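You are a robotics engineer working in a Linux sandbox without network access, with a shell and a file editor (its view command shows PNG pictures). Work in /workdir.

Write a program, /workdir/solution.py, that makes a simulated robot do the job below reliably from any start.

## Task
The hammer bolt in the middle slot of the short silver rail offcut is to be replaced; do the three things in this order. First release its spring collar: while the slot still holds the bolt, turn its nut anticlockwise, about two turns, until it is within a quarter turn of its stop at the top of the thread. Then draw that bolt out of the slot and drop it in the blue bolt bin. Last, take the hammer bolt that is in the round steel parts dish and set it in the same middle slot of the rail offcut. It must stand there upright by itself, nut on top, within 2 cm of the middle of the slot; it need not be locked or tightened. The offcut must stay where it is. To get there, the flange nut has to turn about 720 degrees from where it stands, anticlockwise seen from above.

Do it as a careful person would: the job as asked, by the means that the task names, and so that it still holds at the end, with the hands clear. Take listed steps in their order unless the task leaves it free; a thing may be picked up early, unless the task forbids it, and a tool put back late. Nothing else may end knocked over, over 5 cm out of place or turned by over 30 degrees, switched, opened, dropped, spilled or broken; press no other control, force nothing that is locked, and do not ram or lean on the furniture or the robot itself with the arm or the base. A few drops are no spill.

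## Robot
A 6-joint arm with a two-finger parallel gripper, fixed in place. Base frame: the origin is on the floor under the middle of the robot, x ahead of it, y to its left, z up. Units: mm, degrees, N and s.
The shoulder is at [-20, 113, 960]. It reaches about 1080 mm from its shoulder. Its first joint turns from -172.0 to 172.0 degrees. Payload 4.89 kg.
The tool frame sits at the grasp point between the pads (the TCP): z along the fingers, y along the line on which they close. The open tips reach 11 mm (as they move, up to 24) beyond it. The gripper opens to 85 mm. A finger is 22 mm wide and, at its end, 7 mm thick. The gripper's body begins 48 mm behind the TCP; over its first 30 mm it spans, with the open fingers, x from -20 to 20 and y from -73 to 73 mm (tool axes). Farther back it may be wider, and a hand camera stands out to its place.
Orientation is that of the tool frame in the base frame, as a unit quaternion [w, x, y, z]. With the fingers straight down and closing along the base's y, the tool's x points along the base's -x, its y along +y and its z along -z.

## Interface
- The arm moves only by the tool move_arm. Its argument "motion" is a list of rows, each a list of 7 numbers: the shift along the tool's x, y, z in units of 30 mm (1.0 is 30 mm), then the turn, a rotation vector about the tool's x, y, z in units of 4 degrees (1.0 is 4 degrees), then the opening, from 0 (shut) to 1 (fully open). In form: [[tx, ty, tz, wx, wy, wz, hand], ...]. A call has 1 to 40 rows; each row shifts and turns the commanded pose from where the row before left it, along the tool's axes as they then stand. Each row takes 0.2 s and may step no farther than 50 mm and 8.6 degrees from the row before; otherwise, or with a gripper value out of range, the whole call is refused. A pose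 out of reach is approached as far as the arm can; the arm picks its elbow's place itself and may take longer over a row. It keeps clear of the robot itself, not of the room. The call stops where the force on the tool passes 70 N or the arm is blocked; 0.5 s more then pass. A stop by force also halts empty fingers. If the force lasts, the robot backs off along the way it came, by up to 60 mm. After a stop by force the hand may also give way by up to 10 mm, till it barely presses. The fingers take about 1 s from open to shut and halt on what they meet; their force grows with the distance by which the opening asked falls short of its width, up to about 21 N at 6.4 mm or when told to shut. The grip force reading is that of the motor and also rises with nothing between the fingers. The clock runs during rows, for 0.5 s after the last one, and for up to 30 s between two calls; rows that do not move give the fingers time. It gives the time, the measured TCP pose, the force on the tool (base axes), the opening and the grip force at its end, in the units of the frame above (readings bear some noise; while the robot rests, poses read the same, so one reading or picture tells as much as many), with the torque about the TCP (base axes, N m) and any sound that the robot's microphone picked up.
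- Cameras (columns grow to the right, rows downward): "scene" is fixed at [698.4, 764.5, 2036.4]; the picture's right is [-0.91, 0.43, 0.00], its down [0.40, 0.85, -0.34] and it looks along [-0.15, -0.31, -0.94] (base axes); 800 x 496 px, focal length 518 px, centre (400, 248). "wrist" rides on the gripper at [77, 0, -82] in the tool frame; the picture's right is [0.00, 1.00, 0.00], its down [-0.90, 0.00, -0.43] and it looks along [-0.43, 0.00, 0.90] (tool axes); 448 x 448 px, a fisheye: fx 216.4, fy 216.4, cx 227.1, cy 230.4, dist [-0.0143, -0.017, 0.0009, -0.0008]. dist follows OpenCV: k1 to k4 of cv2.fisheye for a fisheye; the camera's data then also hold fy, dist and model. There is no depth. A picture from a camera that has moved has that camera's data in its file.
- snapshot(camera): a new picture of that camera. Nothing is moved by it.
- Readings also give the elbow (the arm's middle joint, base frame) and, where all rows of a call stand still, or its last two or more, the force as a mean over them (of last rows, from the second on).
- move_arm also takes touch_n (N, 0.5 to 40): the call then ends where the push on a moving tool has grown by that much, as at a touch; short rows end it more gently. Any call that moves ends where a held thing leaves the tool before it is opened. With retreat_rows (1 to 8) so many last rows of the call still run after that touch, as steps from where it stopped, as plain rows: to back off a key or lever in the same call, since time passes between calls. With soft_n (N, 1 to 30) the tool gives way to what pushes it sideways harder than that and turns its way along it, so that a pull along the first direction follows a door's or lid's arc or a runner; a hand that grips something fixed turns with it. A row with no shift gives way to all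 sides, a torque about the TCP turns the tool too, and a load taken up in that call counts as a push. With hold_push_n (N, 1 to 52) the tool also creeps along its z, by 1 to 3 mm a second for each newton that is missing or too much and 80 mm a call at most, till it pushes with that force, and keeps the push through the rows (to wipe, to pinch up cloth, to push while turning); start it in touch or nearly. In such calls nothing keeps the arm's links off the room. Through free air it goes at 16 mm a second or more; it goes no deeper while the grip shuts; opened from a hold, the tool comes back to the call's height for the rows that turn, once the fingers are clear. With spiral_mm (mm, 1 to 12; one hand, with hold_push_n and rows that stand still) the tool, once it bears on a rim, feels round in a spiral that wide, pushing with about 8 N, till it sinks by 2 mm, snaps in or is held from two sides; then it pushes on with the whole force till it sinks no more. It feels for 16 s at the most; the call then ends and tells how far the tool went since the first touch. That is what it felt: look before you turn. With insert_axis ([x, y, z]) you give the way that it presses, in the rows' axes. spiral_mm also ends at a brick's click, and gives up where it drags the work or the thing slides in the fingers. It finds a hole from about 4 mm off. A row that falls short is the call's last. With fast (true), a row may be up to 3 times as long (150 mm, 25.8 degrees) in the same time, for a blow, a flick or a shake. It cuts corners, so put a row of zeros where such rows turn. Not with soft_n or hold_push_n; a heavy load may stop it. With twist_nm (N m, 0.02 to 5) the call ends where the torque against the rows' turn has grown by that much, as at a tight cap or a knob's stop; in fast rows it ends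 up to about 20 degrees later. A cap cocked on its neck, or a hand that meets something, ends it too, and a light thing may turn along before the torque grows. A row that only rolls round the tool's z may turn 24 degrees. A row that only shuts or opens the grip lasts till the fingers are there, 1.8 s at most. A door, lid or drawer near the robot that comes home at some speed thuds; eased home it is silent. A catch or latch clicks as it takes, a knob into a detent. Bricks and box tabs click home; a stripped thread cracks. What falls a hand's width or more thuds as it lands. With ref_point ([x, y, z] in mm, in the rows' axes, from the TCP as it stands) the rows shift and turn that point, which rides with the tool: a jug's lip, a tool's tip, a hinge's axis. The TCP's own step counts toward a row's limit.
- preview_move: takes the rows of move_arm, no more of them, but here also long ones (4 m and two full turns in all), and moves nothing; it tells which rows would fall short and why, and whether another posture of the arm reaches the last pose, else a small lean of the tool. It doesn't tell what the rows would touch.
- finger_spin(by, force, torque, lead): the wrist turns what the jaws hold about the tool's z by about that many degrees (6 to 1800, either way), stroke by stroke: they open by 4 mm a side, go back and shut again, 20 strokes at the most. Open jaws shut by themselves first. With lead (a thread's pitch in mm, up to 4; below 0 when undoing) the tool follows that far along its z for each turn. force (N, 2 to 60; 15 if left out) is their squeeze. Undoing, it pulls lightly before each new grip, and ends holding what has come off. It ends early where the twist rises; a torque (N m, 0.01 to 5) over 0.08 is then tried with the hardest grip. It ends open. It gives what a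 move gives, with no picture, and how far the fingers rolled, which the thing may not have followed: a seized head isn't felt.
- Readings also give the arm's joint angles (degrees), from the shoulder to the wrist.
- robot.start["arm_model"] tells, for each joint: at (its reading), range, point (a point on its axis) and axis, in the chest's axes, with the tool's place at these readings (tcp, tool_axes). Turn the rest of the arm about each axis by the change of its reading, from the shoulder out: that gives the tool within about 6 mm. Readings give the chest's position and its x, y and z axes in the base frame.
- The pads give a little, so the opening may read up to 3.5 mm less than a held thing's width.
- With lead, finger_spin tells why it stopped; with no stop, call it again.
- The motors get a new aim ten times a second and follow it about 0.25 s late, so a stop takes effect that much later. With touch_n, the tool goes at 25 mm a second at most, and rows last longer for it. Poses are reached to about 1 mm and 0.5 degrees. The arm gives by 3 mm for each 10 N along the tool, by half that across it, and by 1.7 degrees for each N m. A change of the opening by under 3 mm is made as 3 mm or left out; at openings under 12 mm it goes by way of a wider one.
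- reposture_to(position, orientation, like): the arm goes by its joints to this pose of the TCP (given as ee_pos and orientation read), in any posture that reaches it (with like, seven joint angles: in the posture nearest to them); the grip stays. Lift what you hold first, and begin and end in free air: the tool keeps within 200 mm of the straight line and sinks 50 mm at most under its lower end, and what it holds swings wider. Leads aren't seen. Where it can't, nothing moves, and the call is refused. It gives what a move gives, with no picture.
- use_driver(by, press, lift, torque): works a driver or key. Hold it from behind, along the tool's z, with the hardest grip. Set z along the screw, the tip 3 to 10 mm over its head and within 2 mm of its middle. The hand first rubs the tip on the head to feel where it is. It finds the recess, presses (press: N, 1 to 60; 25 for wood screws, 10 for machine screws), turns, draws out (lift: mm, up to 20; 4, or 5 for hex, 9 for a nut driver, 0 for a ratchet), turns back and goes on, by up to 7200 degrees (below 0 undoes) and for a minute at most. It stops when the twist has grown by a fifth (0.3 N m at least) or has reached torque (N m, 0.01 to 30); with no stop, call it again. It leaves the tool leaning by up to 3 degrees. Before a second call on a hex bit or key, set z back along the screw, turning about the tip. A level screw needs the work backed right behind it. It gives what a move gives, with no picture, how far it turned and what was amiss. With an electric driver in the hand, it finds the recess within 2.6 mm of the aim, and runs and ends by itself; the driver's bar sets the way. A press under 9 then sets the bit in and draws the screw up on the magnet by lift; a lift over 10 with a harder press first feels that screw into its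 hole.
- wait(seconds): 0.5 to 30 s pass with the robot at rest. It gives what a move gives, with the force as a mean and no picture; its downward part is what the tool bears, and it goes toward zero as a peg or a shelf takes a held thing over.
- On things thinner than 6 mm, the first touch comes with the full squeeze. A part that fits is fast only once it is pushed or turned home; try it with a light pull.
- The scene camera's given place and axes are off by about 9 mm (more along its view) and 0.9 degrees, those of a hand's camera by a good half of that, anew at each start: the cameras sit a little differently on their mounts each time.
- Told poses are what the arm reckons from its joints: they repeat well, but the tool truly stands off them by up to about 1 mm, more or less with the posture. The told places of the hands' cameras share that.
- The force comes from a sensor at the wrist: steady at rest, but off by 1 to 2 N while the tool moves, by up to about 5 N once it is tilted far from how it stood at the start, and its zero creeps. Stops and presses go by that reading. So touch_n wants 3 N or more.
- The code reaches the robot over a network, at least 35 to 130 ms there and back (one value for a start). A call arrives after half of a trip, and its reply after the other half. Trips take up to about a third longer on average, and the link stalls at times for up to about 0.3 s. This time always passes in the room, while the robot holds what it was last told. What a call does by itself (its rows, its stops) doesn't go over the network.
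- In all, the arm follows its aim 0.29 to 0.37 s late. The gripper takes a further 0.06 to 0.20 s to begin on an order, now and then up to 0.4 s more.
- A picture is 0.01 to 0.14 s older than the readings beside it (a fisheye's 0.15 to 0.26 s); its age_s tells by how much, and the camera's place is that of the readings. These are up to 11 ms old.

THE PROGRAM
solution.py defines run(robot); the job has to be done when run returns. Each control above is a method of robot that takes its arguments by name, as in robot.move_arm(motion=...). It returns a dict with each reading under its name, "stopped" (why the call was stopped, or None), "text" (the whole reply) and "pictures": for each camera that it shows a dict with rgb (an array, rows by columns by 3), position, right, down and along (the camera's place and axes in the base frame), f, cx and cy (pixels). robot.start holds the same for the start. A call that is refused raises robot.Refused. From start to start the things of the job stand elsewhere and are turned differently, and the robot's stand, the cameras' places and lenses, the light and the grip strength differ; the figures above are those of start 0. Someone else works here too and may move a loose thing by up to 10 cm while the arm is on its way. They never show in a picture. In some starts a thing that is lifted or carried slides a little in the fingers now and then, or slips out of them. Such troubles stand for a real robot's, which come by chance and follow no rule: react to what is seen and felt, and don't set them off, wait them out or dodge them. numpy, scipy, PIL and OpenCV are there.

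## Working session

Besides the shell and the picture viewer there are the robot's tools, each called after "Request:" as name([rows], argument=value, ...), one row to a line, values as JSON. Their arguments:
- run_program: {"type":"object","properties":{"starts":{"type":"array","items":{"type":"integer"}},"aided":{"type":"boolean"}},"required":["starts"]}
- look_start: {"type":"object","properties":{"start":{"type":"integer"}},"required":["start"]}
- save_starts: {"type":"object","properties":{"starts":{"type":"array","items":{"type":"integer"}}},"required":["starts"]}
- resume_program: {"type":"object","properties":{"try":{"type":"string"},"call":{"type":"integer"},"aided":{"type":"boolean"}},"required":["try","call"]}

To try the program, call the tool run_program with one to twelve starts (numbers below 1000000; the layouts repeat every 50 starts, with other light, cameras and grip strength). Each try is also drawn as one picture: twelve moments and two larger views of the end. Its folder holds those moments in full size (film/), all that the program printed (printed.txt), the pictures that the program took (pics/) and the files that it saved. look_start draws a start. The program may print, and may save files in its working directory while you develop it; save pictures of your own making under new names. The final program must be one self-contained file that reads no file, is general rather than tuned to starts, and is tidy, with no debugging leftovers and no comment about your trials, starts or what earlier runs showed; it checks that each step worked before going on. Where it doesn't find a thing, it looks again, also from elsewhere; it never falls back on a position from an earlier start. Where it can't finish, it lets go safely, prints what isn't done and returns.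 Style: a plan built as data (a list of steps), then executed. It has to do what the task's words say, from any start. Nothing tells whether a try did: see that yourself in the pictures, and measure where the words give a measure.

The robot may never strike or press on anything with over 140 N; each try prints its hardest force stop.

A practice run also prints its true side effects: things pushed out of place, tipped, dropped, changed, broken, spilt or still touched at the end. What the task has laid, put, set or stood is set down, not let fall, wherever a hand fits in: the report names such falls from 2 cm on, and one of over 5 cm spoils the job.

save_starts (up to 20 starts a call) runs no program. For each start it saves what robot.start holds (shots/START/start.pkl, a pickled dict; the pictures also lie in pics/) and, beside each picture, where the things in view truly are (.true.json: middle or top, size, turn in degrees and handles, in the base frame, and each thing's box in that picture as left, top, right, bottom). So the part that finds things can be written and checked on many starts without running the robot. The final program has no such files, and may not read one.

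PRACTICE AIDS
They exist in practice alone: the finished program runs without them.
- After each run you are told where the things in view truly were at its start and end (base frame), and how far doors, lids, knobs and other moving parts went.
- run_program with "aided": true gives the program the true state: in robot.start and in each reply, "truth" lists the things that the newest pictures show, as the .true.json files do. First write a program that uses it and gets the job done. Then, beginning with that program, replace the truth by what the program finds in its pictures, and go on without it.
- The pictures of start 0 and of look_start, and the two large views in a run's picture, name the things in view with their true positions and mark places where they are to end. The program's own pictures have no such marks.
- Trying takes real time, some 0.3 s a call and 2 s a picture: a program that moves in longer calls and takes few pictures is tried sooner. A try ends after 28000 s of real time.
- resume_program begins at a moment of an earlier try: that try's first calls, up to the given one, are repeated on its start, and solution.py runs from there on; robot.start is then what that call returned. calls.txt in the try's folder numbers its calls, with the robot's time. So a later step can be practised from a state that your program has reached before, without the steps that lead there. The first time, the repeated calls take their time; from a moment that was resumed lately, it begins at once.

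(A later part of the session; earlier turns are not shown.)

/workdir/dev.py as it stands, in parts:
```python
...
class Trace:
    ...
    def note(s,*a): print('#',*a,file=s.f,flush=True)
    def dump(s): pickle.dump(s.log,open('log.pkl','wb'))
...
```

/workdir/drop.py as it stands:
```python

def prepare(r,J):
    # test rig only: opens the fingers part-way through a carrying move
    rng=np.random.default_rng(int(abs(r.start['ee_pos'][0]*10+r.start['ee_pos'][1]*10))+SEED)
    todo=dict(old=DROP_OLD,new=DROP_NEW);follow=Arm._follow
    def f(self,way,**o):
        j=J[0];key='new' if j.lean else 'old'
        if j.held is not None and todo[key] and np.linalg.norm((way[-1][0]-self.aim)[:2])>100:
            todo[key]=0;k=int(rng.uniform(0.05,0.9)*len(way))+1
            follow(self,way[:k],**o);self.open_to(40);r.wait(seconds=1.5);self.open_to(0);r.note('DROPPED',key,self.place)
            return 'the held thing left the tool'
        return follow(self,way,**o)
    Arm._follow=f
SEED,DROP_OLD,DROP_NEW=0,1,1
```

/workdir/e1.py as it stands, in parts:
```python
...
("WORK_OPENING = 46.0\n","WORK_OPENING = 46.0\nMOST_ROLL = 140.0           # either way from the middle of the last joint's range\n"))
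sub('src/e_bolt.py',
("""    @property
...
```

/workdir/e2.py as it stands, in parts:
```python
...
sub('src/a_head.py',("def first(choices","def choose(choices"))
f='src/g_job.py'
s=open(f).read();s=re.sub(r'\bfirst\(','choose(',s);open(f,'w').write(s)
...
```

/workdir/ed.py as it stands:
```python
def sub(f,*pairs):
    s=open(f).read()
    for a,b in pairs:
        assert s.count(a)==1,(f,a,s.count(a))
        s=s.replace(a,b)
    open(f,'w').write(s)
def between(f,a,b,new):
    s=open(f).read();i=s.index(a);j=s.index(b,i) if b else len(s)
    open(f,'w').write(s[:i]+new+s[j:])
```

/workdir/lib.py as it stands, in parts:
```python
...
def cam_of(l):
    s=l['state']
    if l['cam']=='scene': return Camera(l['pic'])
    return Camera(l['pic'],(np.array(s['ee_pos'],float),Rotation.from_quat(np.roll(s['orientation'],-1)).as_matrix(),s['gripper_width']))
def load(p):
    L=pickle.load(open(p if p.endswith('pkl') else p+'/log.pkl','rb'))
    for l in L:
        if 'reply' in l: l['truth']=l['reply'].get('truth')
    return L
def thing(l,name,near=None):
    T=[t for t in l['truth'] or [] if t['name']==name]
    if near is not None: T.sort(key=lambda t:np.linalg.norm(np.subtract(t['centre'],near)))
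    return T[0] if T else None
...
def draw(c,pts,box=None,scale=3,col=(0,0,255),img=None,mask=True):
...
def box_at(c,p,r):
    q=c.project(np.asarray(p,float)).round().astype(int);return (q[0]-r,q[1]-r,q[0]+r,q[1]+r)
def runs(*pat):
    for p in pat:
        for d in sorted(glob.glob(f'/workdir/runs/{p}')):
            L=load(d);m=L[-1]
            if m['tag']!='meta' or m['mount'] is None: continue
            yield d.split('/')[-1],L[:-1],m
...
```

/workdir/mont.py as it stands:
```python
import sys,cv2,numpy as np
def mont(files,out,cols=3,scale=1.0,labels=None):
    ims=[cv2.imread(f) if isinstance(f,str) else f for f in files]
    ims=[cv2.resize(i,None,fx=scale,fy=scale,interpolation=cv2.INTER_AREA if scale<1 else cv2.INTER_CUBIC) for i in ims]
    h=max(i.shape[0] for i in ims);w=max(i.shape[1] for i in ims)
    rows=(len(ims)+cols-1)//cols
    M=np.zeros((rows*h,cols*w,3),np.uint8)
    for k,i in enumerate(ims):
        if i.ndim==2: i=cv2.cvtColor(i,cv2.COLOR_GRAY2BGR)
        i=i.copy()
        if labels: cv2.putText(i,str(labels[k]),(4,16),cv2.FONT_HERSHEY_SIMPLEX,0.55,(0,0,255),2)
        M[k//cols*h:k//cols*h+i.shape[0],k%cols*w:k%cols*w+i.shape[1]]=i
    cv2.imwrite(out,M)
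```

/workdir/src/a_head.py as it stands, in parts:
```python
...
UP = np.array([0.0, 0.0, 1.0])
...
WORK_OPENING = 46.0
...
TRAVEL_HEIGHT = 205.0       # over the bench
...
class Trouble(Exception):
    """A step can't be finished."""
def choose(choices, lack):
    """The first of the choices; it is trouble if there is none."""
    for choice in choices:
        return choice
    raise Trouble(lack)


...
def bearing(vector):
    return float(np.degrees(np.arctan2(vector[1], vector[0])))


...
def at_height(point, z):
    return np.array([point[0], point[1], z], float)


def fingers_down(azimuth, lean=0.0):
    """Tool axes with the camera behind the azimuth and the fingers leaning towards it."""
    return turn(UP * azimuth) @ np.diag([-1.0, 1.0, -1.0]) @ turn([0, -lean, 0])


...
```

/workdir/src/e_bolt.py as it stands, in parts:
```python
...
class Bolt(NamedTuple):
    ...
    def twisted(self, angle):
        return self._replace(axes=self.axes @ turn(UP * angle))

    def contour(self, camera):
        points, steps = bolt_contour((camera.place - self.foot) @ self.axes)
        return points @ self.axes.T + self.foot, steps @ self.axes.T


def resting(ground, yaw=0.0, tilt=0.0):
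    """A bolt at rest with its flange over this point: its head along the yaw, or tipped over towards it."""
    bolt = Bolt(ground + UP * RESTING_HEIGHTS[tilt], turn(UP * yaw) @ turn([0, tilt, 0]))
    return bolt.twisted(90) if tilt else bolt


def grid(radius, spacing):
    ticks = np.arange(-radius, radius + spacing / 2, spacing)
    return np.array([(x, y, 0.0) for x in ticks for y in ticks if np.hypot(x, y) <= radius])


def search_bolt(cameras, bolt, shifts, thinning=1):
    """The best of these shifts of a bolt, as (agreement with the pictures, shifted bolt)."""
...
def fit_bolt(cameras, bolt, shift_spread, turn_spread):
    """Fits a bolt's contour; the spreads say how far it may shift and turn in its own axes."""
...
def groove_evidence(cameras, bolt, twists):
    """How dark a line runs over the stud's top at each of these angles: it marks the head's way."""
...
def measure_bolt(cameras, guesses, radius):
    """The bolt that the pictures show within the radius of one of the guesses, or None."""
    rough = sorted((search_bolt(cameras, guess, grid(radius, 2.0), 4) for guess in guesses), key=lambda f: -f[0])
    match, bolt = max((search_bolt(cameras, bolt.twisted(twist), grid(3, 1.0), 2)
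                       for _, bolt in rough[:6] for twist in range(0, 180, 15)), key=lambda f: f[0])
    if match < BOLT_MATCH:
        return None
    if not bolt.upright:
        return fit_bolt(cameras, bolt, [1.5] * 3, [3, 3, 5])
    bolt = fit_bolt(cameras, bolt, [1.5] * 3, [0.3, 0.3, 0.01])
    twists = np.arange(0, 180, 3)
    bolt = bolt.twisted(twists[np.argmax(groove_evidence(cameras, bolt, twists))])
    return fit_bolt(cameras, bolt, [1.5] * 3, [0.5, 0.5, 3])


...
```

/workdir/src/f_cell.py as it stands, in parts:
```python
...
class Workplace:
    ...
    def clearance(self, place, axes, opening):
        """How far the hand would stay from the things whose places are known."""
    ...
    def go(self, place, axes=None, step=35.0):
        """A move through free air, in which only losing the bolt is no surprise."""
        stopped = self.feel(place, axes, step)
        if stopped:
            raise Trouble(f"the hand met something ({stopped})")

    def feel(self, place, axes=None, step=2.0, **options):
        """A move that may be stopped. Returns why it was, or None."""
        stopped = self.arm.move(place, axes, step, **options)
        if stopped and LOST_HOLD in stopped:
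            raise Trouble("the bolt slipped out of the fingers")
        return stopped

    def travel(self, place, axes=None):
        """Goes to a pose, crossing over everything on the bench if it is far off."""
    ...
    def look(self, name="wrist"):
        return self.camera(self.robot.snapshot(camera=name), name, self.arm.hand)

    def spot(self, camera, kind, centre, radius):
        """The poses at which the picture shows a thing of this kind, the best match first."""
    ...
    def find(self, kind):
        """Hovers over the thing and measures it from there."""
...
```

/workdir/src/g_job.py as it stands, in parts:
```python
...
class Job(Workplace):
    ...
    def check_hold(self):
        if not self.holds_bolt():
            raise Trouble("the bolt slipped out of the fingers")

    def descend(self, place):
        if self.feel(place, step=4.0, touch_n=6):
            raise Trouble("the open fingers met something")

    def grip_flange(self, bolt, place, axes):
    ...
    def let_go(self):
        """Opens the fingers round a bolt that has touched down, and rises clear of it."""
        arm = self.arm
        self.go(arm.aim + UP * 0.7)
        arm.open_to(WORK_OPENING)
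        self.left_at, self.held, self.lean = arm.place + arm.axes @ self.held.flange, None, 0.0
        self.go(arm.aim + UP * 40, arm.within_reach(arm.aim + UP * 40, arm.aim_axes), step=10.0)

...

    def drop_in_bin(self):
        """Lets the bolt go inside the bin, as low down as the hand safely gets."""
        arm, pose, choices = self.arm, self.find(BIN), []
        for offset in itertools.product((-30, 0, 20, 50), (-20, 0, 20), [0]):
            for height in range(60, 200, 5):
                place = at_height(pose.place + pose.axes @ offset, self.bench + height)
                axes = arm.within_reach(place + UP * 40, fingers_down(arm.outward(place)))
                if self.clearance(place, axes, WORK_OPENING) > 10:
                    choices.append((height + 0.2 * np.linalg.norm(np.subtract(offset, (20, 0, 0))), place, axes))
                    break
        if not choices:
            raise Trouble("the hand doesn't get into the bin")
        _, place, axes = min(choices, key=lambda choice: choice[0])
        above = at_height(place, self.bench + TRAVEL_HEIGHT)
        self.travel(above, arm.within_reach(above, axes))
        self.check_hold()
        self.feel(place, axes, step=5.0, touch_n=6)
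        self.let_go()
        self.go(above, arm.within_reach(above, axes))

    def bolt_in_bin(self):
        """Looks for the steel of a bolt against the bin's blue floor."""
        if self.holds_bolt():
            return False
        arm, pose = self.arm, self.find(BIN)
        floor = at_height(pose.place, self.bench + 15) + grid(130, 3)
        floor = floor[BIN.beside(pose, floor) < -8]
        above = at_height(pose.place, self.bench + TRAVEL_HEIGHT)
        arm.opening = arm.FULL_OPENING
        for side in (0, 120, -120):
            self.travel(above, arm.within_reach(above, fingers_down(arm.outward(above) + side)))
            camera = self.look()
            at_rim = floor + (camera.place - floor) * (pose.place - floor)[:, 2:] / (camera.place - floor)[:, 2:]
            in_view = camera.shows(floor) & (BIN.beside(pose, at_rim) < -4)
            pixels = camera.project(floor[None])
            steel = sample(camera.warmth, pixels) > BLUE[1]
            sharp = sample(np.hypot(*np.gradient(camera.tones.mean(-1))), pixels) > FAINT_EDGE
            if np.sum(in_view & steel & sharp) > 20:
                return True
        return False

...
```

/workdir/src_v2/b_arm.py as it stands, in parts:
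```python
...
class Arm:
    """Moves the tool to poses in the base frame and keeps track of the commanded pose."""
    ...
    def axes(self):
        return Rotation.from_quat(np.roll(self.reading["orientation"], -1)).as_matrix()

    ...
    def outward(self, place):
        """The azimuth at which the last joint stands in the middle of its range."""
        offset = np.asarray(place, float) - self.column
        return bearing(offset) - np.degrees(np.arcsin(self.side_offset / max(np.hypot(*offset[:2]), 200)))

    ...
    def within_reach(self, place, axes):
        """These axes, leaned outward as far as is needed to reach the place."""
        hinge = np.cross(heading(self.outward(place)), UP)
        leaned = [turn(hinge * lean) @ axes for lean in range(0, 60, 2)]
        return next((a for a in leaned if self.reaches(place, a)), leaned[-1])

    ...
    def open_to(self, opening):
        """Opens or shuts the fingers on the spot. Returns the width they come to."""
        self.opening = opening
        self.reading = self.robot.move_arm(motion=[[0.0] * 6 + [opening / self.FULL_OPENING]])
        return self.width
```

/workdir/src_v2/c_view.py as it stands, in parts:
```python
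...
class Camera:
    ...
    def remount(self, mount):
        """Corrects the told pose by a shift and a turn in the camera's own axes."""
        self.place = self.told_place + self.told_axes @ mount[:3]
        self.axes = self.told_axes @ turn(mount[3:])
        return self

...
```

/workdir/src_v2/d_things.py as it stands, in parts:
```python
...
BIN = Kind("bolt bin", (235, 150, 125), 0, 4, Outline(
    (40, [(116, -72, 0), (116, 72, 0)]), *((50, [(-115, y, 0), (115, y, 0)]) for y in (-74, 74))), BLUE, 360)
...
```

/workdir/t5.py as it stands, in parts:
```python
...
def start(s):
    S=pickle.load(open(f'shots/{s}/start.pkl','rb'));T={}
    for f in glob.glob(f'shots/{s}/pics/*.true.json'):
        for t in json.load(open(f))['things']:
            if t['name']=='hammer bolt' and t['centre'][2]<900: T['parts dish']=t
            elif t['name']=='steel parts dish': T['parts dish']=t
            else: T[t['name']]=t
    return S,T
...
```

Request:
run_program(starts=[0,2,3], aided=true)

```text
start 0: the program ran to its end; ended at 859 s after 325 calls; force stops 0; side effects: bolt on the floor; picture: runs/021_start0/film.png
truly, at the start (base frame, mm): flange nut middle [376.0, 723.0, 975.0], turned to 720.0 degrees (shut 0.0, open 3703.0); hammer bolt middle [376.0, 723.0, 965.0], turned 125.0 degrees; bolt bin middle [878.0, 432.0, 912.0], turned -64.0 degrees; rail offcut middle [376.0, 723.0, 900.0], turned 125.0 degrees
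truly, at the end (base frame, mm): bolt bin middle [878.0, 432.0, 912.0], turned -64.0 degrees; hammer bolt middle [376.0, 722.0, 965.0], turned 125.0 degrees; rail offcut middle [376.0, 723.0, 900.0], turned 125.0 degrees; flange nut middle [376.0, 722.0, 979.0], turned to 2.1 degrees (shut 0.0, open 3703.0); sprung washer middle [376.0, 722.0, 953.0], slid to -0.0 (shut 0.0, open 18.0); steel parts dish middle [420.0, 440.0, 871.0], turned 0.0 degrees; slotted rail middle [291.0, 1050.0, 900.0], turned 0.0 degrees
truly, parts that move: flange nut turns from 0 (shut) to 3703 (open) degrees: 720 at the start, 0 to 720 on the way, 2.1 at the end; flange nut turns from 0 (shut) to 3703 (open) degrees: 720 at the start, 720 to 720 on the way, 720 at the end; sprung washer slides from 0 (shut) to 18 (open) mm: -0 at the start, -0 to -0 on the way, -0 at the end; flange nut turns from 0 (shut) to 3703 (open) degrees: 0 at the start, 0 to 0 on the way, 0 at the end; flange nut turns from 0 (shut) to 3703 (open) degrees: 720 at the start, 720 to 720 on the way, 720 at the end; flange nut turns from 0 (shut) to 3703 (open) degrees: 611.1 at the start, 611.1 to 611.1 on the way, 611.1 at the end; flange nut turns from 0 (shut) to 3703 (open) degrees: 490.9 at the start, 371.3 to 490.9 on the way, 371.3 at the end; flange nut turns from 0 (shut) to 3703 (open) degrees: 251.7 at the start, 132.2 to 251.7 on the way, 132.2 at the end
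Trouble: the bolt slipped out of the fingers.
Trouble: the bolt that slipped out is nowhere to be seen.
Trouble: the bolt that slipped out is nowhere to be seen.
Trouble: the bolt that slipped out is nowhere to be seen.
Trouble: the bolt slipped out of the fingers.
Not done: drop the old bolt in the bin.
turned 727 [z11 tw5 L20] 0.4 0.8 11.1 calls 325 t 858.8

start 2: the program ran to its end; ended at 511 s after 212 calls; force stops 0; side effects: none; picture: runs/021_start2/film.png
truly, at the start (base frame, mm): flange nut middle [280.0, 691.0, 975.0], turned to 720.0 degrees (shut 0.0, open 3703.0); hammer bolt middle [280.0, 691.0, 965.0], turned 128.0 degrees; bolt bin middle [705.0, 491.0, 912.0], turned -90.0 degrees; rail offcut middle [280.0, 691.0, 900.0], turned 128.0 degrees
truly, at the end (base frame, mm): flange nut middle [698.0, 491.0, 894.0], turned to 0.0 degrees (shut 0.0, open 3703.0); hammer bolt middle [698.0, 491.0, 880.0], turned 168.0 degrees; bolt bin middle [705.0, 491.0, 913.0], turned -90.0 degrees; hammer bolt middle [281.0, 691.0, 965.0], turned 128.0 degrees; rail offcut middle [280.0, 691.0, 900.0], turned 128.0 degrees; flange nut middle [281.0, 691.0, 979.0], turned to 2.3 degrees (shut 0.0, open 3703.0); sprung washer middle [281.0, 691.0, 953.0], slid to -0.0 (shut 0.0, open 18.0); steel parts dish middle [420.0, 440.0, 871.0], turned 0.0 degrees; slotted rail middle [291.0, 1050.0, 900.0], turned 0.0 degrees
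truly, parts that move: flange nut turns from 0 (shut) to 3703 (open) degrees: 720 at the start, 0 to 720 on the way, 0 at the end; flange nut turns from 0 (shut) to 3703 (open) degrees: 720 at the start, 720 to 720 on the way, 720 at the end; sprung washer slides from 0 (shut) to 18 (open) mm: -0 at the start, -0 to -0 on the way, -0 at the end; flange nut turns from 0 (shut) to 3703 (open) degrees: 0 at the start, 0 to 0 on the way, 0 at the end; flange nut turns from 0 (shut) to 3703 (open) degrees: 720 at the start, 720 to 720 on the way, 720 at the end; flange nut turns from 0 (shut) to 3703 (open) degrees: 606.7 at the start, 606.7 to 606.7 on the way, 606.7 at the end; flange nut turns from 0 (shut) to 3703 (open) degrees: 606.6 at the start, 606.6 to 606.6 on the way, 606.6 at the end; flange nut turns from 0 (shut) to 3703 (open) degrees: 486.6 at the start, 486.4 to 486.6 on the way, 486.4 at the end
Trouble: the bolt slipped out of the fingers.
Trouble: the bolt slipped out of the fingers.
The bolt is replaced.
turned 725 [z11 tw18 L20] 11.3 calls 212 t 511.2

start 3: the program ran to its end; ended at 483 s after 207 calls; force stops 0; side effects: none; picture: runs/021_start3/film.png
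truly, at the start (base frame, mm): flange nut middle [320.0, 661.0, 975.0], turned to 720.0 degrees (shut 0.0, open 3703.0); hammer bolt middle [320.0, 661.0, 965.0], turned 17.0 degrees; bolt bin middle [842.0, 470.0, 912.0], turned 78.0 degrees; hammer bolt middle [370.0, 440.0, 890.0], turned 0.0 degrees; rail offcut middle [320.0, 661.0, 900.0], turned 17.0 degrees; flange nut middle [370.0, 440.0, 904.0], turned to 0.0 degrees (shut 0.0, open 3703.0)
truly, at the end (base frame, mm): flange nut middle [932.0, 488.0, 866.0], turned to 0.0 degrees (shut 0.0, open 3703.0); hammer bolt middle [933.0, 474.0, 869.0], turned 9.0 degrees; bolt bin middle [842.0, 470.0, 912.0], turned 78.0 degrees; hammer bolt middle [319.0, 661.0, 965.0], turned 17.0 degrees; rail offcut middle [320.0, 661.0, 900.0], turned 17.0 degrees; flange nut middle [319.0, 661.0, 979.0], turned to 0.4 degrees (shut 0.0, open 3703.0); sprung washer middle [319.0, 661.0, 953.0], slid to -0.0 (shut 0.0, open 18.0); steel parts dish middle [370.0, 437.0, 871.0], turned 1.0 degrees
truly, parts that move: flange nut turns from 0 (shut) to 3703 (open) degrees: 720 at the start, 720 to 720 on the way, 720 at the end; flange nut turns from 0 (shut) to 3703 (open) degrees: 0 at the start, 0 to 0 on the way, 0 at the end; sprung washer slides from 0 (shut) to 18 (open) mm: -0 at the start, -0 to -0 on the way, -0 at the end; flange nut turns from 0 (shut) to 3703 (open) degrees: 720 at the start, 720 to 720 on the way, 720 at the end; flange nut turns from 0 (shut) to 3703 (open) degrees: 623.2 at the start, 623.2 to 623.2 on the way, 623.2 at the end; flange nut turns from 0 (shut) to 3703 (open) degrees: 501.7 at the start, 383 to 501.7 on the way, 383 at the end; flange nut turns from 0 (shut) to 3703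 (open) degrees: 262.8 at the start, 142.6 to 262.8 on the way, 142.6 at the end; flange nut turns from 0 (shut) to 3703 (open) degrees: 22.8 at the start, 0 to 22.8 on the way, 0 at the end
Trouble: the bolt slipped out of the fingers.
Trouble: the bolt slipped out of the fingers.
The bolt is replaced.
turned 725 [z10 tw27 L20] 0.1 0.2 11.3 calls 207 t 482.5
```

```bash
cd /workdir; for s in 0 2 3; do echo == $s; grep -E "^# (DROPPED|inspect|changes|> (pull|regrip|take$|set_down|take_for))" runs/021_start$s/trace.txt | cut -c1-150 | head -32; done; cat > t35.py <<'E'
exec(open('lib.py').read())
import sys
for n,L,m in runs(*sys.argv[1:]):
    print(n);last=None
    for i,l in enumerate(L):
        b=sorted(tuple(int(x) for x in t['centre']) for t in l['truth'] or [] if t['name']=='hammer bolt')
        if l['tag'] in('inspect','changes') and b!=last: print(' ',i,l['tag'],b);last=b
E
timeout 200 python t35.py 021_start0 | head -30
```

```text
== 0
# > take
# DROPPED old [ 691.6  512.2 1109.7]
# inspect [692. 512. 885.] None
# changes [ 692.  512. 1110.] [[420.0, 796.0, 863.0], [372.0, 724.0, 963.0]]
# inspect [420. 796. 885.] None
# inspect [372. 724. 985.] None
# inspect [692. 512. 885.] None
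# changes [ 692.  512. 1110.] [[372.0, 724.0, 963.0], [420.0, 796.0, 863.0], [476.0, 476.0, 863.0]]
# inspect [372. 724. 985.] None
# inspect [420. 796. 885.] None
# inspect [476. 476. 885.] None
# inspect [692. 512. 885.] None
# changes [ 692.  512. 1110.] [[372.0, 724.0, 963.0], [420.0, 796.0, 863.0]]
# inspect [372. 724. 985.] None
# inspect [420. 796. 885.] None
# inspect [421. 441. 899.] (array([419.5, 439.9, 898.7]), 0.0, -1)
# > take_for_slot
# DROPPED new [ 383.9  671.6 1099.3]
# inspect [376. 723. 974.] None
# inspect [384. 672. 985.] None
# changes [ 384.  672. 1099.] [[428.0, 624.0, 963.0], [372.0, 724.0, 963.0], [416.0, 448.0, 877.0], [420.0, 796.0, 863.0], [488.0, 688.0, 863.0], [480
# inspect [428. 624. 985.] (array([428.9, 612.3, 963.1]), 103.0, -119)
# > take
# > regrip_aslant
# > set_down
# > set_down
# inspect [398. 646. 985.] (array([397.8, 647. , 984.6]), 0.0, -157)
# > take_for_slot
# inspect [376. 723. 974.] (array([375.5, 722.1, 973.5]), 0.0, 136)
== 2
# > take
# DROPPED old [ 428.6  621.9 1081.5]
# inspect [429. 622. 885.] (array([429.4, 621.1, 885.5]), 0.0, -34)
# > take
# inspect [422. 441. 899.] (array([420.3, 440.4, 898.7]), 0.0, -2)
# > take_for_slot
# DROPPED new [ 393.6  483.1 1063.7]
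# inspect [281. 691. 974.] None
# inspect [394. 483. 899.] None
# changes [ 394.  483. 1064.] [[414.0, 427.0, 877.0], [446.0, 507.0, 877.0], [718.0, 483.0, 867.0], [302.0, 679.0, 963.0], [286.0, 803.0, 863.0]]
# inspect [414. 427. 899.] (array([384.9, 428. , 877.6]), 103.0, -110)
# > pull_from_wall
# inspect [417. 437. 899.] (array([415.7, 424.9, 877.9]), 103.0, -109)
# > take
# > regrip_aslant
# > set_down
# > set_down
# inspect [308. 617. 985.] (array([308.7, 619. , 984.7]), 0.0, -53)
# > take_for_slot
# inspect [281. 691. 974.] (array([281.1, 691.4, 974.2]), 0.0, 134)
== 3
# > take
# DROPPED old [ 475.2  593.7 1079.3]
# inspect [475. 594. 885.] (array([478.6, 596.7, 884.2]), 0.0, 35)
# > take
# inspect [371. 441. 899.] (array([369.4, 440.4, 898. ]), 0.0, -1)
# > take_for_slot
# DROPPED new [ 349.   521.6 1074.5]
# inspect [319. 661. 974.] None
# inspect [349. 522. 885.] (array([352.2, 533.1, 862.7]), 103.0, -123)
# > pull_from_wall
# inspect [417. 570. 885.] (array([408.1, 561.3, 862.9]), 103.0, -125)
# > take
# > regrip_aslant
# > set_down
# > set_down
# inspect [255. 615. 985.] (array([255.4, 617. , 984. ]), 0.0, -60)
# > take_for_slot
# inspect [319. 661. 974.] (array([318.8, 661.1, 973.3]), 0.0, 18)
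021_start0
  11 inspect [(698, 250, 15)]
  13 inspect [(420, 440, 890), (698, 250, 15)]
  14 changes [(420, 440, 890)]
  15 changes []
  21 inspect [(420, 440, 890)]
  23 inspect []
  25 inspect [(420, 440, 890)]
  26 inspect []
  34 inspect [(420, 440, 890)]
  36 changes []
  37 inspect [(420, 440, 890)]
  38 inspect []
  40 inspect [(420, 440, 890)]
  41 inspect []
  48 inspect [(420, 440, 890)]
  56 inspect []
  58 inspect [(420, 440, 890)]
  60 changes []
  61 inspect [(420, 440, 890)]
  62 inspect []
  64 inspect [(420, 440, 890)]
  65 inspect []
  72 inspect [(420, 440, 890)]
  80 inspect [(420, 440, 890), (698, 250, 15)]
  81 inspect [(433, 620, 964)]
  92 inspect [(398, 647, 976)]
  98 inspect [(376, 722, 965)]
```

```bash
cd /workdir; cat > t36.py <<'E'
exec(open('lib.py').read())
ims=[]
for n,L,m in runs('021_start*'):
    k=max(i for i,l in enumerate(L) if l['tag']=='inspect' and any(x['tag']=='measure_held' for x in L[i:]))
    cams=[cam_of(l).remount(m['mount']) for l in L[k-2:k+1]]
    t=[t for t in L[k]['truth'] if t['name']=='hammer bolt' and t['centre'][2]>970][0]
    g=at_height(t['centre'],m['bench']+100)
    b=measure_bolt(cams,[resting(g)],10)
    tw=np.arange(0,180,10);b0=resting(b.foot)
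    print(n,{k:v for k,v in t.items() if 'turn' in k or k=='centre'},round(bearing(b.axes[:,0])))
    print(' groove',(groove_evidence(cams,b0,tw)*100).round().astype(int).tolist())
    print(' edges ',[int(100*search_bolt(cams,b0.twisted(a),grid(1,1.))[0]) for a in tw])
    ims+=[draw(c,b.contour(c)[0][::3],box_at(c,b.flange-UP*10,45),3.6) for c in cams]
mont(ims,'v/a.png')
E
timeout 250 python t36.py
```

```text
021_start0 {'centre': [398.0, 647.0, 976.0]} -157
 groove [-4, 8, 19, 19, 2, -12, -21, -23, -26, -25, -20, -13, -17, -23, -25, -22, -20, -17]
 edges  [44, 44, 48, 47, 44, 44, 45, 44, 43, 44, 44, 43, 45, 46, 46, 45, 43, 43]
021_start2 {'centre': [308.0, 619.0, 976.0]} 159
 groove [-26, -23, -23, -23, -25, -23, -23, -24, -26, -28, -27, -23, -15, -18, -24, -23, -18, -21]
 edges  [42, 44, 45, 45, 45, 44, 45, 45, 46, 46, 45, 45, 46, 47, 49, 48, 46, 43]
021_start3 {'centre': [256.0, 616.0, 976.0]} -60
 groove [-23, -23, -23, -22, -20, -19, -19, -17, -14, -13, -12, -7, -3, -12, -21, -22, -13, -16]
 edges  [42, 41, 42, 42, 42, 41, 41, 42, 43, 44, 43, 43, 41, 41, 45, 47, 44, 43]
```

View /workdir/v/a.png

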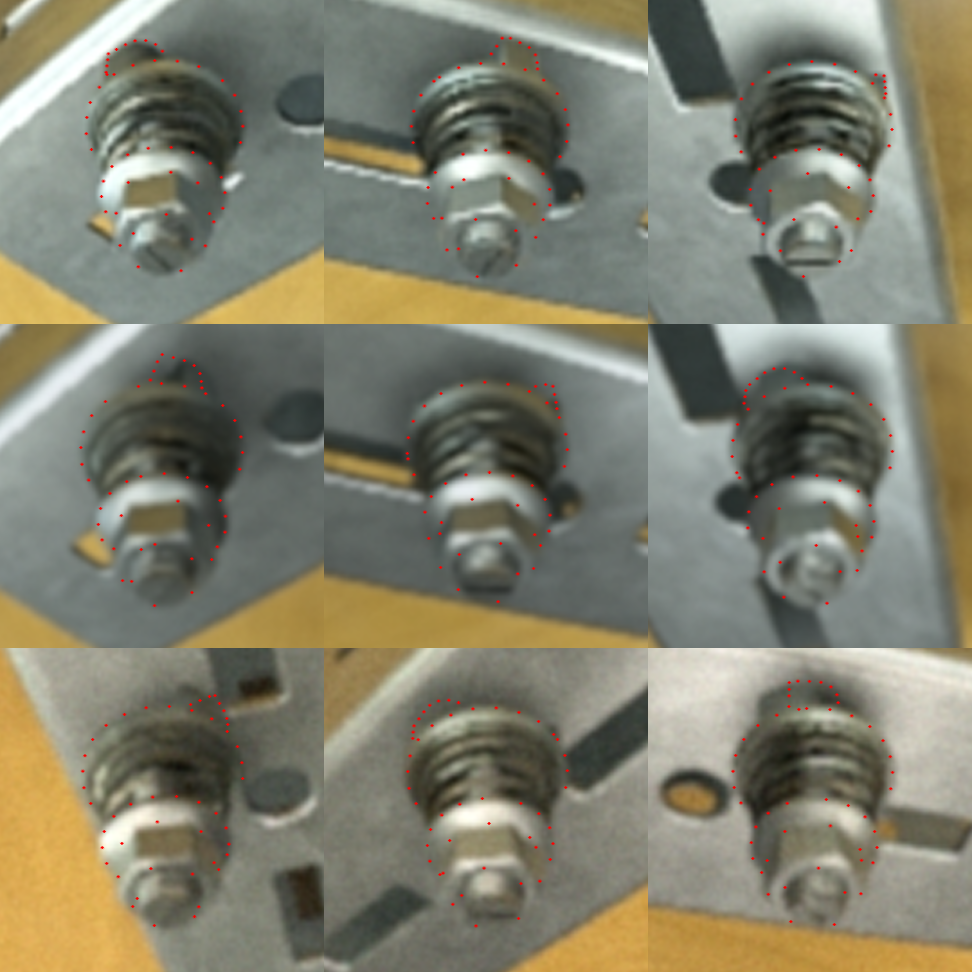

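```bash
cd /workdir; cat > t37.py <<'E'
exec(open('lib.py').read())
R=[]
for n,L,m in runs('021_start*','020*'):
    idx=[i for i,l in enumerate(L) if l['tag']=='inspect']
    for k in idx[2::3]:
        cams=[cam_of(l).remount(m['mount']) for l in L[k-2:k+1]]
        tcp=np.array(L[k]['state']['ee_pos']);t=thing(L[k],'hammer bolt',tcp);nut=thing(L[k],'flange nut',tcp)
        if not t or not nut or np.linalg.norm((t['centre']-tcp)[:2])>30 or nut['centre'][2]-t['centre'][2]<13 or abs(t['centre'][2]-965)<3: continue
        if not R: print(t)
        g=np.array(t['centre'])-UP*26
        s,b=max((search_bolt(cams,resting(g,a),grid(3,1.0),2) for a in range(0,180,15)),key=lambda f:f[0])
        b=fit_bolt(cams,b,[1.5]*3,[.3,.3,.01]);b=b.twisted(-bearing(b.axes[:,0]))
        tw=np.arange(0,180,3)
        R.append((n,t,groove_evidence(cams,b,tw),np.array([search_bolt(cams,b.twisted(a),np.zeros((1,3)))[0] for a in tw])))
pickle.dump(R,open('tw.pkl','wb'));print(len(R))
E
timeout 500 python t37.py
```

```text
{'name': 'hammer bolt', 'centre': [420.0, 440.0, 890.0], 'size': [34.0, 12.0, 52.0], 'yaw': 0.0, 'tilt': 0, 'foot_top_z': [864.0, 916.0]}
20
```

```bash
cd /workdir; cat > t38.py <<'E'
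import pickle,numpy as np
R=pickle.load(open('tw.pkl','rb'));tw=np.arange(0,180,3)
w=lambda a:(a+90)%180-90
for n,t,g,e in R:
    o=[]
    for k in (0,4,8,15,1000):
        s=g+k*e;err=w(tw[s.argmax()]-t['yaw']);far=abs(w(tw-t['yaw']))>30
        o.append(f"{err:4.0f}/{(s[~far].max()-s[far].max())/s.std():4.1f}")
    print(n[4:],t['centre'][2],*o)
E
python t38.py
```

```text
start0 890.0    0/ 2.8    0/ 2.7    0/ 2.5    0/ 2.1    0/ 0.4
start0 976.0   -4/ 2.6   -4/ 3.0   -1/ 2.9   -1/ 2.6   -1/ 1.7
start2 876.0    1/ 1.5    4/ 1.5    4/ 1.5    4/ 1.3    4/ 0.6
start2 890.0    0/ 2.4    0/ 2.4    0/ 2.2    0/ 1.9   -3/ 1.1
start2 976.0   17/ 2.1   -1/ 2.3   -1/ 2.3   -1/ 2.2   -1/ 2.0
start3 876.0    2/ 2.8    2/ 2.8    2/ 2.7    2/ 2.6   -1/ 2.4
start3 890.0    0/ 2.1    0/ 2.5   -3/ 2.3   -3/ 1.9   -3/ 1.3
start3 976.0  -26/ 0.6    4/ 0.4    1/ 1.1    1/ 1.5    1/ 1.9
start11 890.0    3/ 2.2    3/ 2.4    3/ 2.4    3/ 2.2    3/ 1.6
start13 890.0    6/ 2.6    0/ 2.3    0/ 2.0    0/ 1.6    0/ 0.6
start15 890.0    0/ 2.4    0/ 2.6    0/ 2.7    0/ 2.8    0/ 2.7
start16 890.0    0/ 2.1    0/ 2.4    0/ 2.4    0/ 2.4    0/ 1.9
start18 890.0    0/ 2.0    0/ 1.9    0/ 1.6    0/ 1.2  -60/-0.3
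start19 890.0    0/ 2.2    0/ 2.5    0/ 2.7    0/ 2.8    0/ 2.3
start20 890.0    0/ 2.7    0/ 3.0    0/ 2.7    0/ 2.1  -63/-0.1
start21 890.0    3/ 2.8    0/ 3.1    0/ 3.1    0/ 3.0    0/ 2.2
start22 890.0    3/ 2.6    3/ 2.7    3/ 2.6    3/ 2.5    3/ 1.7
start23 890.0    3/ 2.2    0/ 2.2    0/ 2.0    0/ 1.7   -3/ 0.3
start26 890.0    0/ 2.7    0/ 2.8    0/ 2.6    0/ 2.3    0/ 1.0
start9 890.0    0/ 2.3    0/ 2.7    0/ 2.8    0/ 2.3    0/ 0.7
```

```bash
cd /workdir; for d in runs/020* runs/021* runs/016*; do awk '/> drop_in_bin/{p=1} /> bolt_in_bin/{p=0} p' $d/trace.txt | grep -i -c "touch\|push" ; done | tr '\n' ' '; cat > e3.py <<'E'
exec(open('ed.py').read())
sub('src/e_bolt.py',
("""    bolt = bolt.twisted(twists[np.argmax(groove_evidence(cameras, bolt, twists))])
""","""    head_evidence = np.array([search_bolt(cameras, bolt.twisted(twist), grid(0, 1))[0] for twist in twists])
    bolt = bolt.twisted(twists[np.argmax(groove_evidence(cameras, bolt, twists) + 8 * head_evidence)])
"""))
f='src/g_job.py'
between(f,'    def drop_in_bin(','    def bolt_in_bin(','''    def drop_pose(self, pose):
        """A pose inside the bin, near its middle and as low down as the hand safely gets."""
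        arm, choices = self.arm, []
        for offset in itertools.product((-30, 0, 20, 50), (-20, 0, 20), [0]):
            for height in range(60, 200, 5):
                place = at_height(pose.place + pose.axes @ offset, self.bench + height)
                axes = arm.within_reach(place + UP * 40, fingers_down(arm.outward(place)))
                if self.clearance(place, axes, WORK_OPENING) > 10:
                    choices.append((height + 0.2 * np.linalg.norm(np.subtract(offset, (20, 0, 0))), place, axes))
                    break
        return choose(sorted(choices, key=lambda choice: choice[0]), "the hand doesn't get into the bin")[1:]

    def drop_in_bin(self):
        arm = self.arm
        for _ in range(2):
            pose = self.find(BIN)
            place, axes = self.drop_pose(pose)
            above = at_height(place, self.bench + TRAVEL_HEIGHT)
            self.travel(above, arm.within_reach(above, axes))
            if self.spot(self.look(), BIN, pose.place, 25):
                break
        self.check_hold()
        self.descend(place, axes)
        self.let_go()
        self.go(above, arm.within_reach(above, axes))

''')
sub(f,("""    def descend(self, place):
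        if self.feel(place, step=4.0, touch_n=6):
            raise Trouble("the open fingers met something")
""","""    def descend(self, place, axes=None):
        if self.feel(place, axes, step=4.0, touch_n=6):
            raise Trouble("the hand met something on its way down")
"""))
open('drop.py','w').write('''

def prepare(r,J):
    # test rig only: opens the fingers part-way through a carrying move
    rng=np.random.default_rng(int(abs(r.start['ee_pos'][0]*10+r.start['ee_pos'][1]*10))+SEED)
    todo=dict(old=DROP_OLD,new=DROP_NEW);follow=Arm._follow
    def f(self,way,**o):
        j=J[0];key='new' if j.gripped_for_slot else 'old'
        far=np.linalg.norm((way[-1][0]-self.aim)[:2])>100
        if j.held is not None and (todo[key]==1 and far or todo[key]==2 or todo[key]==3 and o):
            k=int(rng.uniform(0.05,0.9 if todo[key]!=3 else 0.3)*len(way))+1;todo[key]=0
            follow(self,way[:k]);self.open_to(40);r.wait(seconds=1.5);self.open_to(0);r.note('DROPPED',key,self.place)
            return 'the held thing left the tool'
        return follow(self,way,**o)
    Arm._follow=f
SEED,DROP_OLD,DROP_NEW=1,2,2
''')
E
python e3.py; ./build.sh dev.py drop.py; python -c "
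exec(open('lib.py').read());print(grid(0,1))"
```

```text
0 0 0 0 0 0 0 0 0 0 0 0 0 0 0 0 0 0 0 0 0 0 0 0 0 [[0. 0. 0.]]
```

Request:
run_program(starts=[27,28,29,30], aided=true)

```text
start 27: the program ran to its end; ended at 456 s after 187 calls; force stops 0; side effects: none; picture: runs/022_start27/film.png
truly, at the start (base frame, mm): flange nut middle [802.0, 12.0, 975.0], turned to 720.0 degrees (shut 0.0, open 3703.0); hammer bolt middle [802.0, 12.0, 965.0], turned 132.0 degrees; bolt bin middle [433.0, -406.0, 912.0], turned 148.0 degrees; hammer bolt middle [440.0, -20.0, 890.0], turned -90.0 degrees; rail offcut middle [802.0, 12.0, 900.0], turned 132.0 degrees; flange nut middle [440.0, -20.0, 904.0], turned to 0.0 degrees (shut 0.0, open 3703.0); sprung washer middle [440.0, -20.0, 878.0], slid to -0.0 (shut 0.0, open 18.0); steel parts dish middle [440.0, -20.0, 871.0], turned -90.0 degrees
truly, at the end (base frame, mm): flange nut middle [423.0, -420.0, 894.0], turned to 0.0 degrees (shut 0.0, open 3703.0); hammer bolt middle [423.0, -420.0, 880.0], turned 88.0 degrees; bolt bin middle [433.0, -406.0, 912.0], turned 148.0 degrees; hammer bolt middle [802.0, 11.0, 965.0], turned -50.0 degrees; rail offcut middle [802.0, 12.0, 900.0], turned 132.0 degrees; flange nut middle [802.0, 11.0, 979.0], turned to 0.0 degrees (shut 0.0, open 3703.0); sprung washer middle [802.0, 11.0, 953.0], slid to -0.0 (shut 0.0, open 18.0); slotted rail middle [1050.0, 108.0, 900.0], turned -90.0 degrees
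truly, parts that move: flange nut turns from 0 (shut) to 3703 (open) degrees: 720 at the start, 720 to 720 on the way, 720 at the end; flange nut turns from 0 (shut) to 3703 (open) degrees: 0 at the start, 0 to 0 on the way, 0 at the end; sprung washer slides from 0 (shut) to 18 (open) mm: -0 at the start, -0 to -0 on the way, -0 at the end; flange nut turns from 0 (shut) to 3703 (open) degrees: 720 at the start, 623.6 to 720 on the way, 623.6 at the end; flange nut turns from 0 (shut) to 3703 (open) degrees: 504.5 at the start, 384.6 to 504.5 on the way, 384.6 at the end; flange nut turns from 0 (shut) to 3703 (open) degrees: 265.1 at the start, 144.6 to 265.1 on the way, 144.6 at the end; flange nut turns from 0 (shut) to 3703 (open) degrees: 25 at the start, -0 to 25 on the way, -0 at the end; flange nut turns from 0 (shut) to 3703 (open) degrees: 25 at the start, 0 to 25 on the way, 0 at the end
Trouble: the bolt slipped out of the fingers.
Trouble: the bolt slipped out of the fingers.
The bolt is replaced.
turned 725 [z11 tw2 L20] 11.6 calls 187 t 455.8

start 28: the program ran to its end; ended at 739 s after 274 calls; force stops 0; side effects: bolt was dropped, not set down; picture: runs/022_start28/film.png
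truly, at the start (base frame, mm): flange nut middle [203.0, 658.0, 975.0], turned to 720.0 degrees (shut 0.0, open 3703.0); hammer bolt middle [203.0, 658.0, 965.0], turned 19.0 degrees; bolt bin middle [878.0, 429.0, 912.0], turned 109.0 degrees; hammer bolt middle [420.0, 440.0, 890.0], turned 0.0 degrees; rail offcut middle [203.0, 658.0, 900.0], turned 19.0 degrees
truly, at the end (base frame, mm): flange nut middle [932.0, 450.0, 866.0], turned to 0.0 degrees (shut 0.0, open 3703.0); hammer bolt middle [928.0, 437.0, 869.0], turned 166.0 degrees; bolt bin middle [878.0, 429.0, 912.0], turned 109.0 degrees; hammer bolt middle [429.0, 477.0, 879.0], turned -9.0 degrees; rail offcut middle [203.0, 658.0, 900.0], turned 19.0 degrees; flange nut middle [431.0, 491.0, 876.0], turned to -0.0 degrees (shut 0.0, open 3703.0); sprung washer middle [427.0, 466.0, 882.0], slid to -0.0 (shut 0.0, open 18.0); steel parts dish middle [420.0, 440.0, 871.0], turned 0.0 degrees
truly, parts that move: flange nut turns from 0 (shut) to 3703 (open) degrees: 720 at the start, 0 to 720 on the way, 0 at the end; flange nut turns from 0 (shut) to 3703 (open) degrees: 720 at the start, 720 to 720 on the way, 720 at the end; sprung washer slides from 0 (shut) to 18 (open) mm: -0 at the start, -0 to -0 on the way, -0 at the end; flange nut turns from 0 (shut) to 3703 (open) degrees: 0 at the start, 0 to 0 on the way, 0 at the end; flange nut turns from 0 (shut) to 3703 (open) degrees: 615.7 at the start, 615.7 to 615.7 on the way, 615.7 at the end; flange nut turns from 0 (shut) to 3703 (open) degrees: 614.9 at the start, 614.9 to 614.9 on the way, 614.9 at the end; flange nut turns from 0 (shut) to 3703 (open) degrees: 493 at the start, 492.9 to 493 on the way, 492.9 at the end; flange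 nut turns from 0 (shut) to 3703 (open) degrees: 375.9 at the start, 375.9 to 375.9 on the way, 375.9 at the end
Trouble: the bolt slipped out of the fingers.
Trouble: the bolt slipped out of the fingers.
Trouble: the bolt that slipped out is nowhere to be seen.
Trouble: the bolt that slipped out is nowhere to be seen.
Trouble: the bolt that slipped out is nowhere to be seen.
Not done: set the new bolt in the middle slot; take the hand clear.
turned 725 calls 274 t 738.5

start 29: the program ran to its end; ended at 314 s after 138 calls; force stops 0; side effects: none; picture: runs/022_start29/film.png
truly, at the start (base frame, mm): flange nut middle [842.0, 65.0, 975.0], turned to 720.0 degrees (shut 0.0, open 3703.0); bolt bin middle [559.0, -570.0, 912.0], turned 178.0 degrees; rail offcut middle [842.0, 65.0, 900.0], turned 137.0 degrees; flange nut middle [490.0, -70.0, 904.0], turned to 0.0 degrees (shut 0.0, open 3703.0)
truly, at the end (base frame, mm): flange nut middle [898.0, 134.0, 862.0], turned to 3.2 degrees (shut 0.0, open 3703.0); hammer bolt middle [905.0, 145.0, 865.0], turned 147.0 degrees; bolt bin middle [559.0, -570.0, 912.0], turned 178.0 degrees; hammer bolt middle [841.0, 66.0, 965.0], turned -44.0 degrees; rail offcut middle [842.0, 65.0, 900.0], turned 137.0 degrees; flange nut middle [841.0, 66.0, 979.0], turned to 2.9 degrees (shut 0.0, open 3703.0); sprung washer middle [841.0, 66.0, 953.0], slid to -0.0 (shut 0.0, open 18.0); sprung washer middle [910.0, 155.0, 867.0], slid to -0.0 (shut 0.0, open 18.0); slotted rail middle [1100.0, 58.0, 900.0], turned -90.0 degrees
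truly, parts that move: flange nut turns from 0 (shut) to 3703 (open) degrees: 720 at the start, 720 to 720 on the way, 720 at the end; flange nut turns from 0 (shut) to 3703 (open) degrees: 0 at the start, 0 to 0 on the way, 0 at the end; sprung washer slides from 0 (shut) to 18 (open) mm: -0 at the start, -0 to 3.6 on the way, -0 at the end; flange nut turns from 0 (shut) to 3703 (open) degrees: 625.6 at the start, 625.6 to 625.6 on the way, 625.6 at the end; flange nut turns from 0 (shut) to 3703 (open) degrees: 506.2 at the start, 385.5 to 506.2 on the way, 385.5 at the end; flange nut turns from 0 (shut) to 3703 (open) degrees: 265.5 at the start, 144.1 to 265.5 on the way, 144.1 at the end; flange nut turns from 0 (shut) to 3703 (open) degrees: 265.5 at the start, 144.1 to 265.5 on the way, 144.1 at the end; flange nut turns from 0 (shut) to 3703 (open) degrees: 25.4 at the start, 25.1 to 25.4 on the way, 25.1 at the end
Trouble: the bolt slipped out of the fingers.
Trouble: the bolt slipped out of the fingers.
Trouble: the arm can't reach a pose.
The bolt is replaced.
turned 725 [z10 tw2 L20] [z10 tw6 L20] 0.7 0.2 11.1 calls 138 t 314.4

start 30: the program ran to its end; ended at 491 s after 205 calls; force stops 0; side effects: none; picture: runs/022_start30/film.png
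truly, at the start (base frame, mm): flange nut middle [267.0, 579.0, 975.0], turned to 720.0 degrees (shut 0.0, open 3703.0); hammer bolt middle [267.0, 579.0, 965.0], turned -91.0 degrees; bolt bin middle [718.0, 422.0, 912.0], turned -38.0 degrees; hammer bolt middle [420.0, 440.0, 890.0], turned 0.0 degrees; rail offcut middle [267.0, 579.0, 900.0], turned -91.0 degrees
truly, at the end (base frame, mm): flange nut middle [756.0, 396.0, 866.0], turned to 0.0 degrees (shut 0.0, open 3703.0); hammer bolt middle [745.0, 388.0, 869.0], turned -73.0 degrees; bolt bin middle [718.0, 422.0, 912.0], turned -38.0 degrees; hammer bolt middle [268.0, 580.0, 965.0], turned -93.0 degrees; rail offcut middle [267.0, 579.0, 900.0], turned -91.0 degrees; flange nut middle [268.0, 580.0, 979.0], turned to 0.4 degrees (shut 0.0, open 3703.0); sprung washer middle [268.0, 580.0, 953.0], slid to -0.0 (shut 0.0, open 18.0); steel parts dish middle [420.0, 440.0, 871.0], turned 0.0 degrees
truly, parts that move: flange nut turns from 0 (shut) to 3703 (open) degrees: 720 at the start, -0 to 720 on the way, -0 at the end; flange nut turns from 0 (shut) to 3703 (open) degrees: 720 at the start, 720 to 720 on the way, 720 at the end; sprung washer slides from 0 (shut) to 18 (open) mm: -0 at the start, -0 to -0 on the way, -0 at the end; flange nut turns from 0 (shut) to 3703 (open) degrees: 0 at the start, 0 to 0 on the way, 0 at the end; flange nut turns from 0 (shut) to 3703 (open) degrees: 634.5 at the start, 634.5 to 634.5 on the way, 634.5 at the end; flange nut turns from 0 (shut) to 3703 (open) degrees: 634.5 at the start, 514.5 to 634.5 on the way, 514.5 at the end; flange nut turns from 0 (shut) to 3703 (open) degrees: 514.4 at the start, 394.5 to 514.4 on the way, 394.5 at the end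; flange nut turns from 0 (shut) to 3703 (open) degrees: 274.7 at the start, 154.7 to 274.7 on the way, 154.7 at the end
Trouble: the bolt slipped out of the fingers.
Trouble: the bolt slipped out of the fingers.
The bolt is replaced.
turned 726 [z10 tw2 L20] 10.2 calls 205 t 491.3
```

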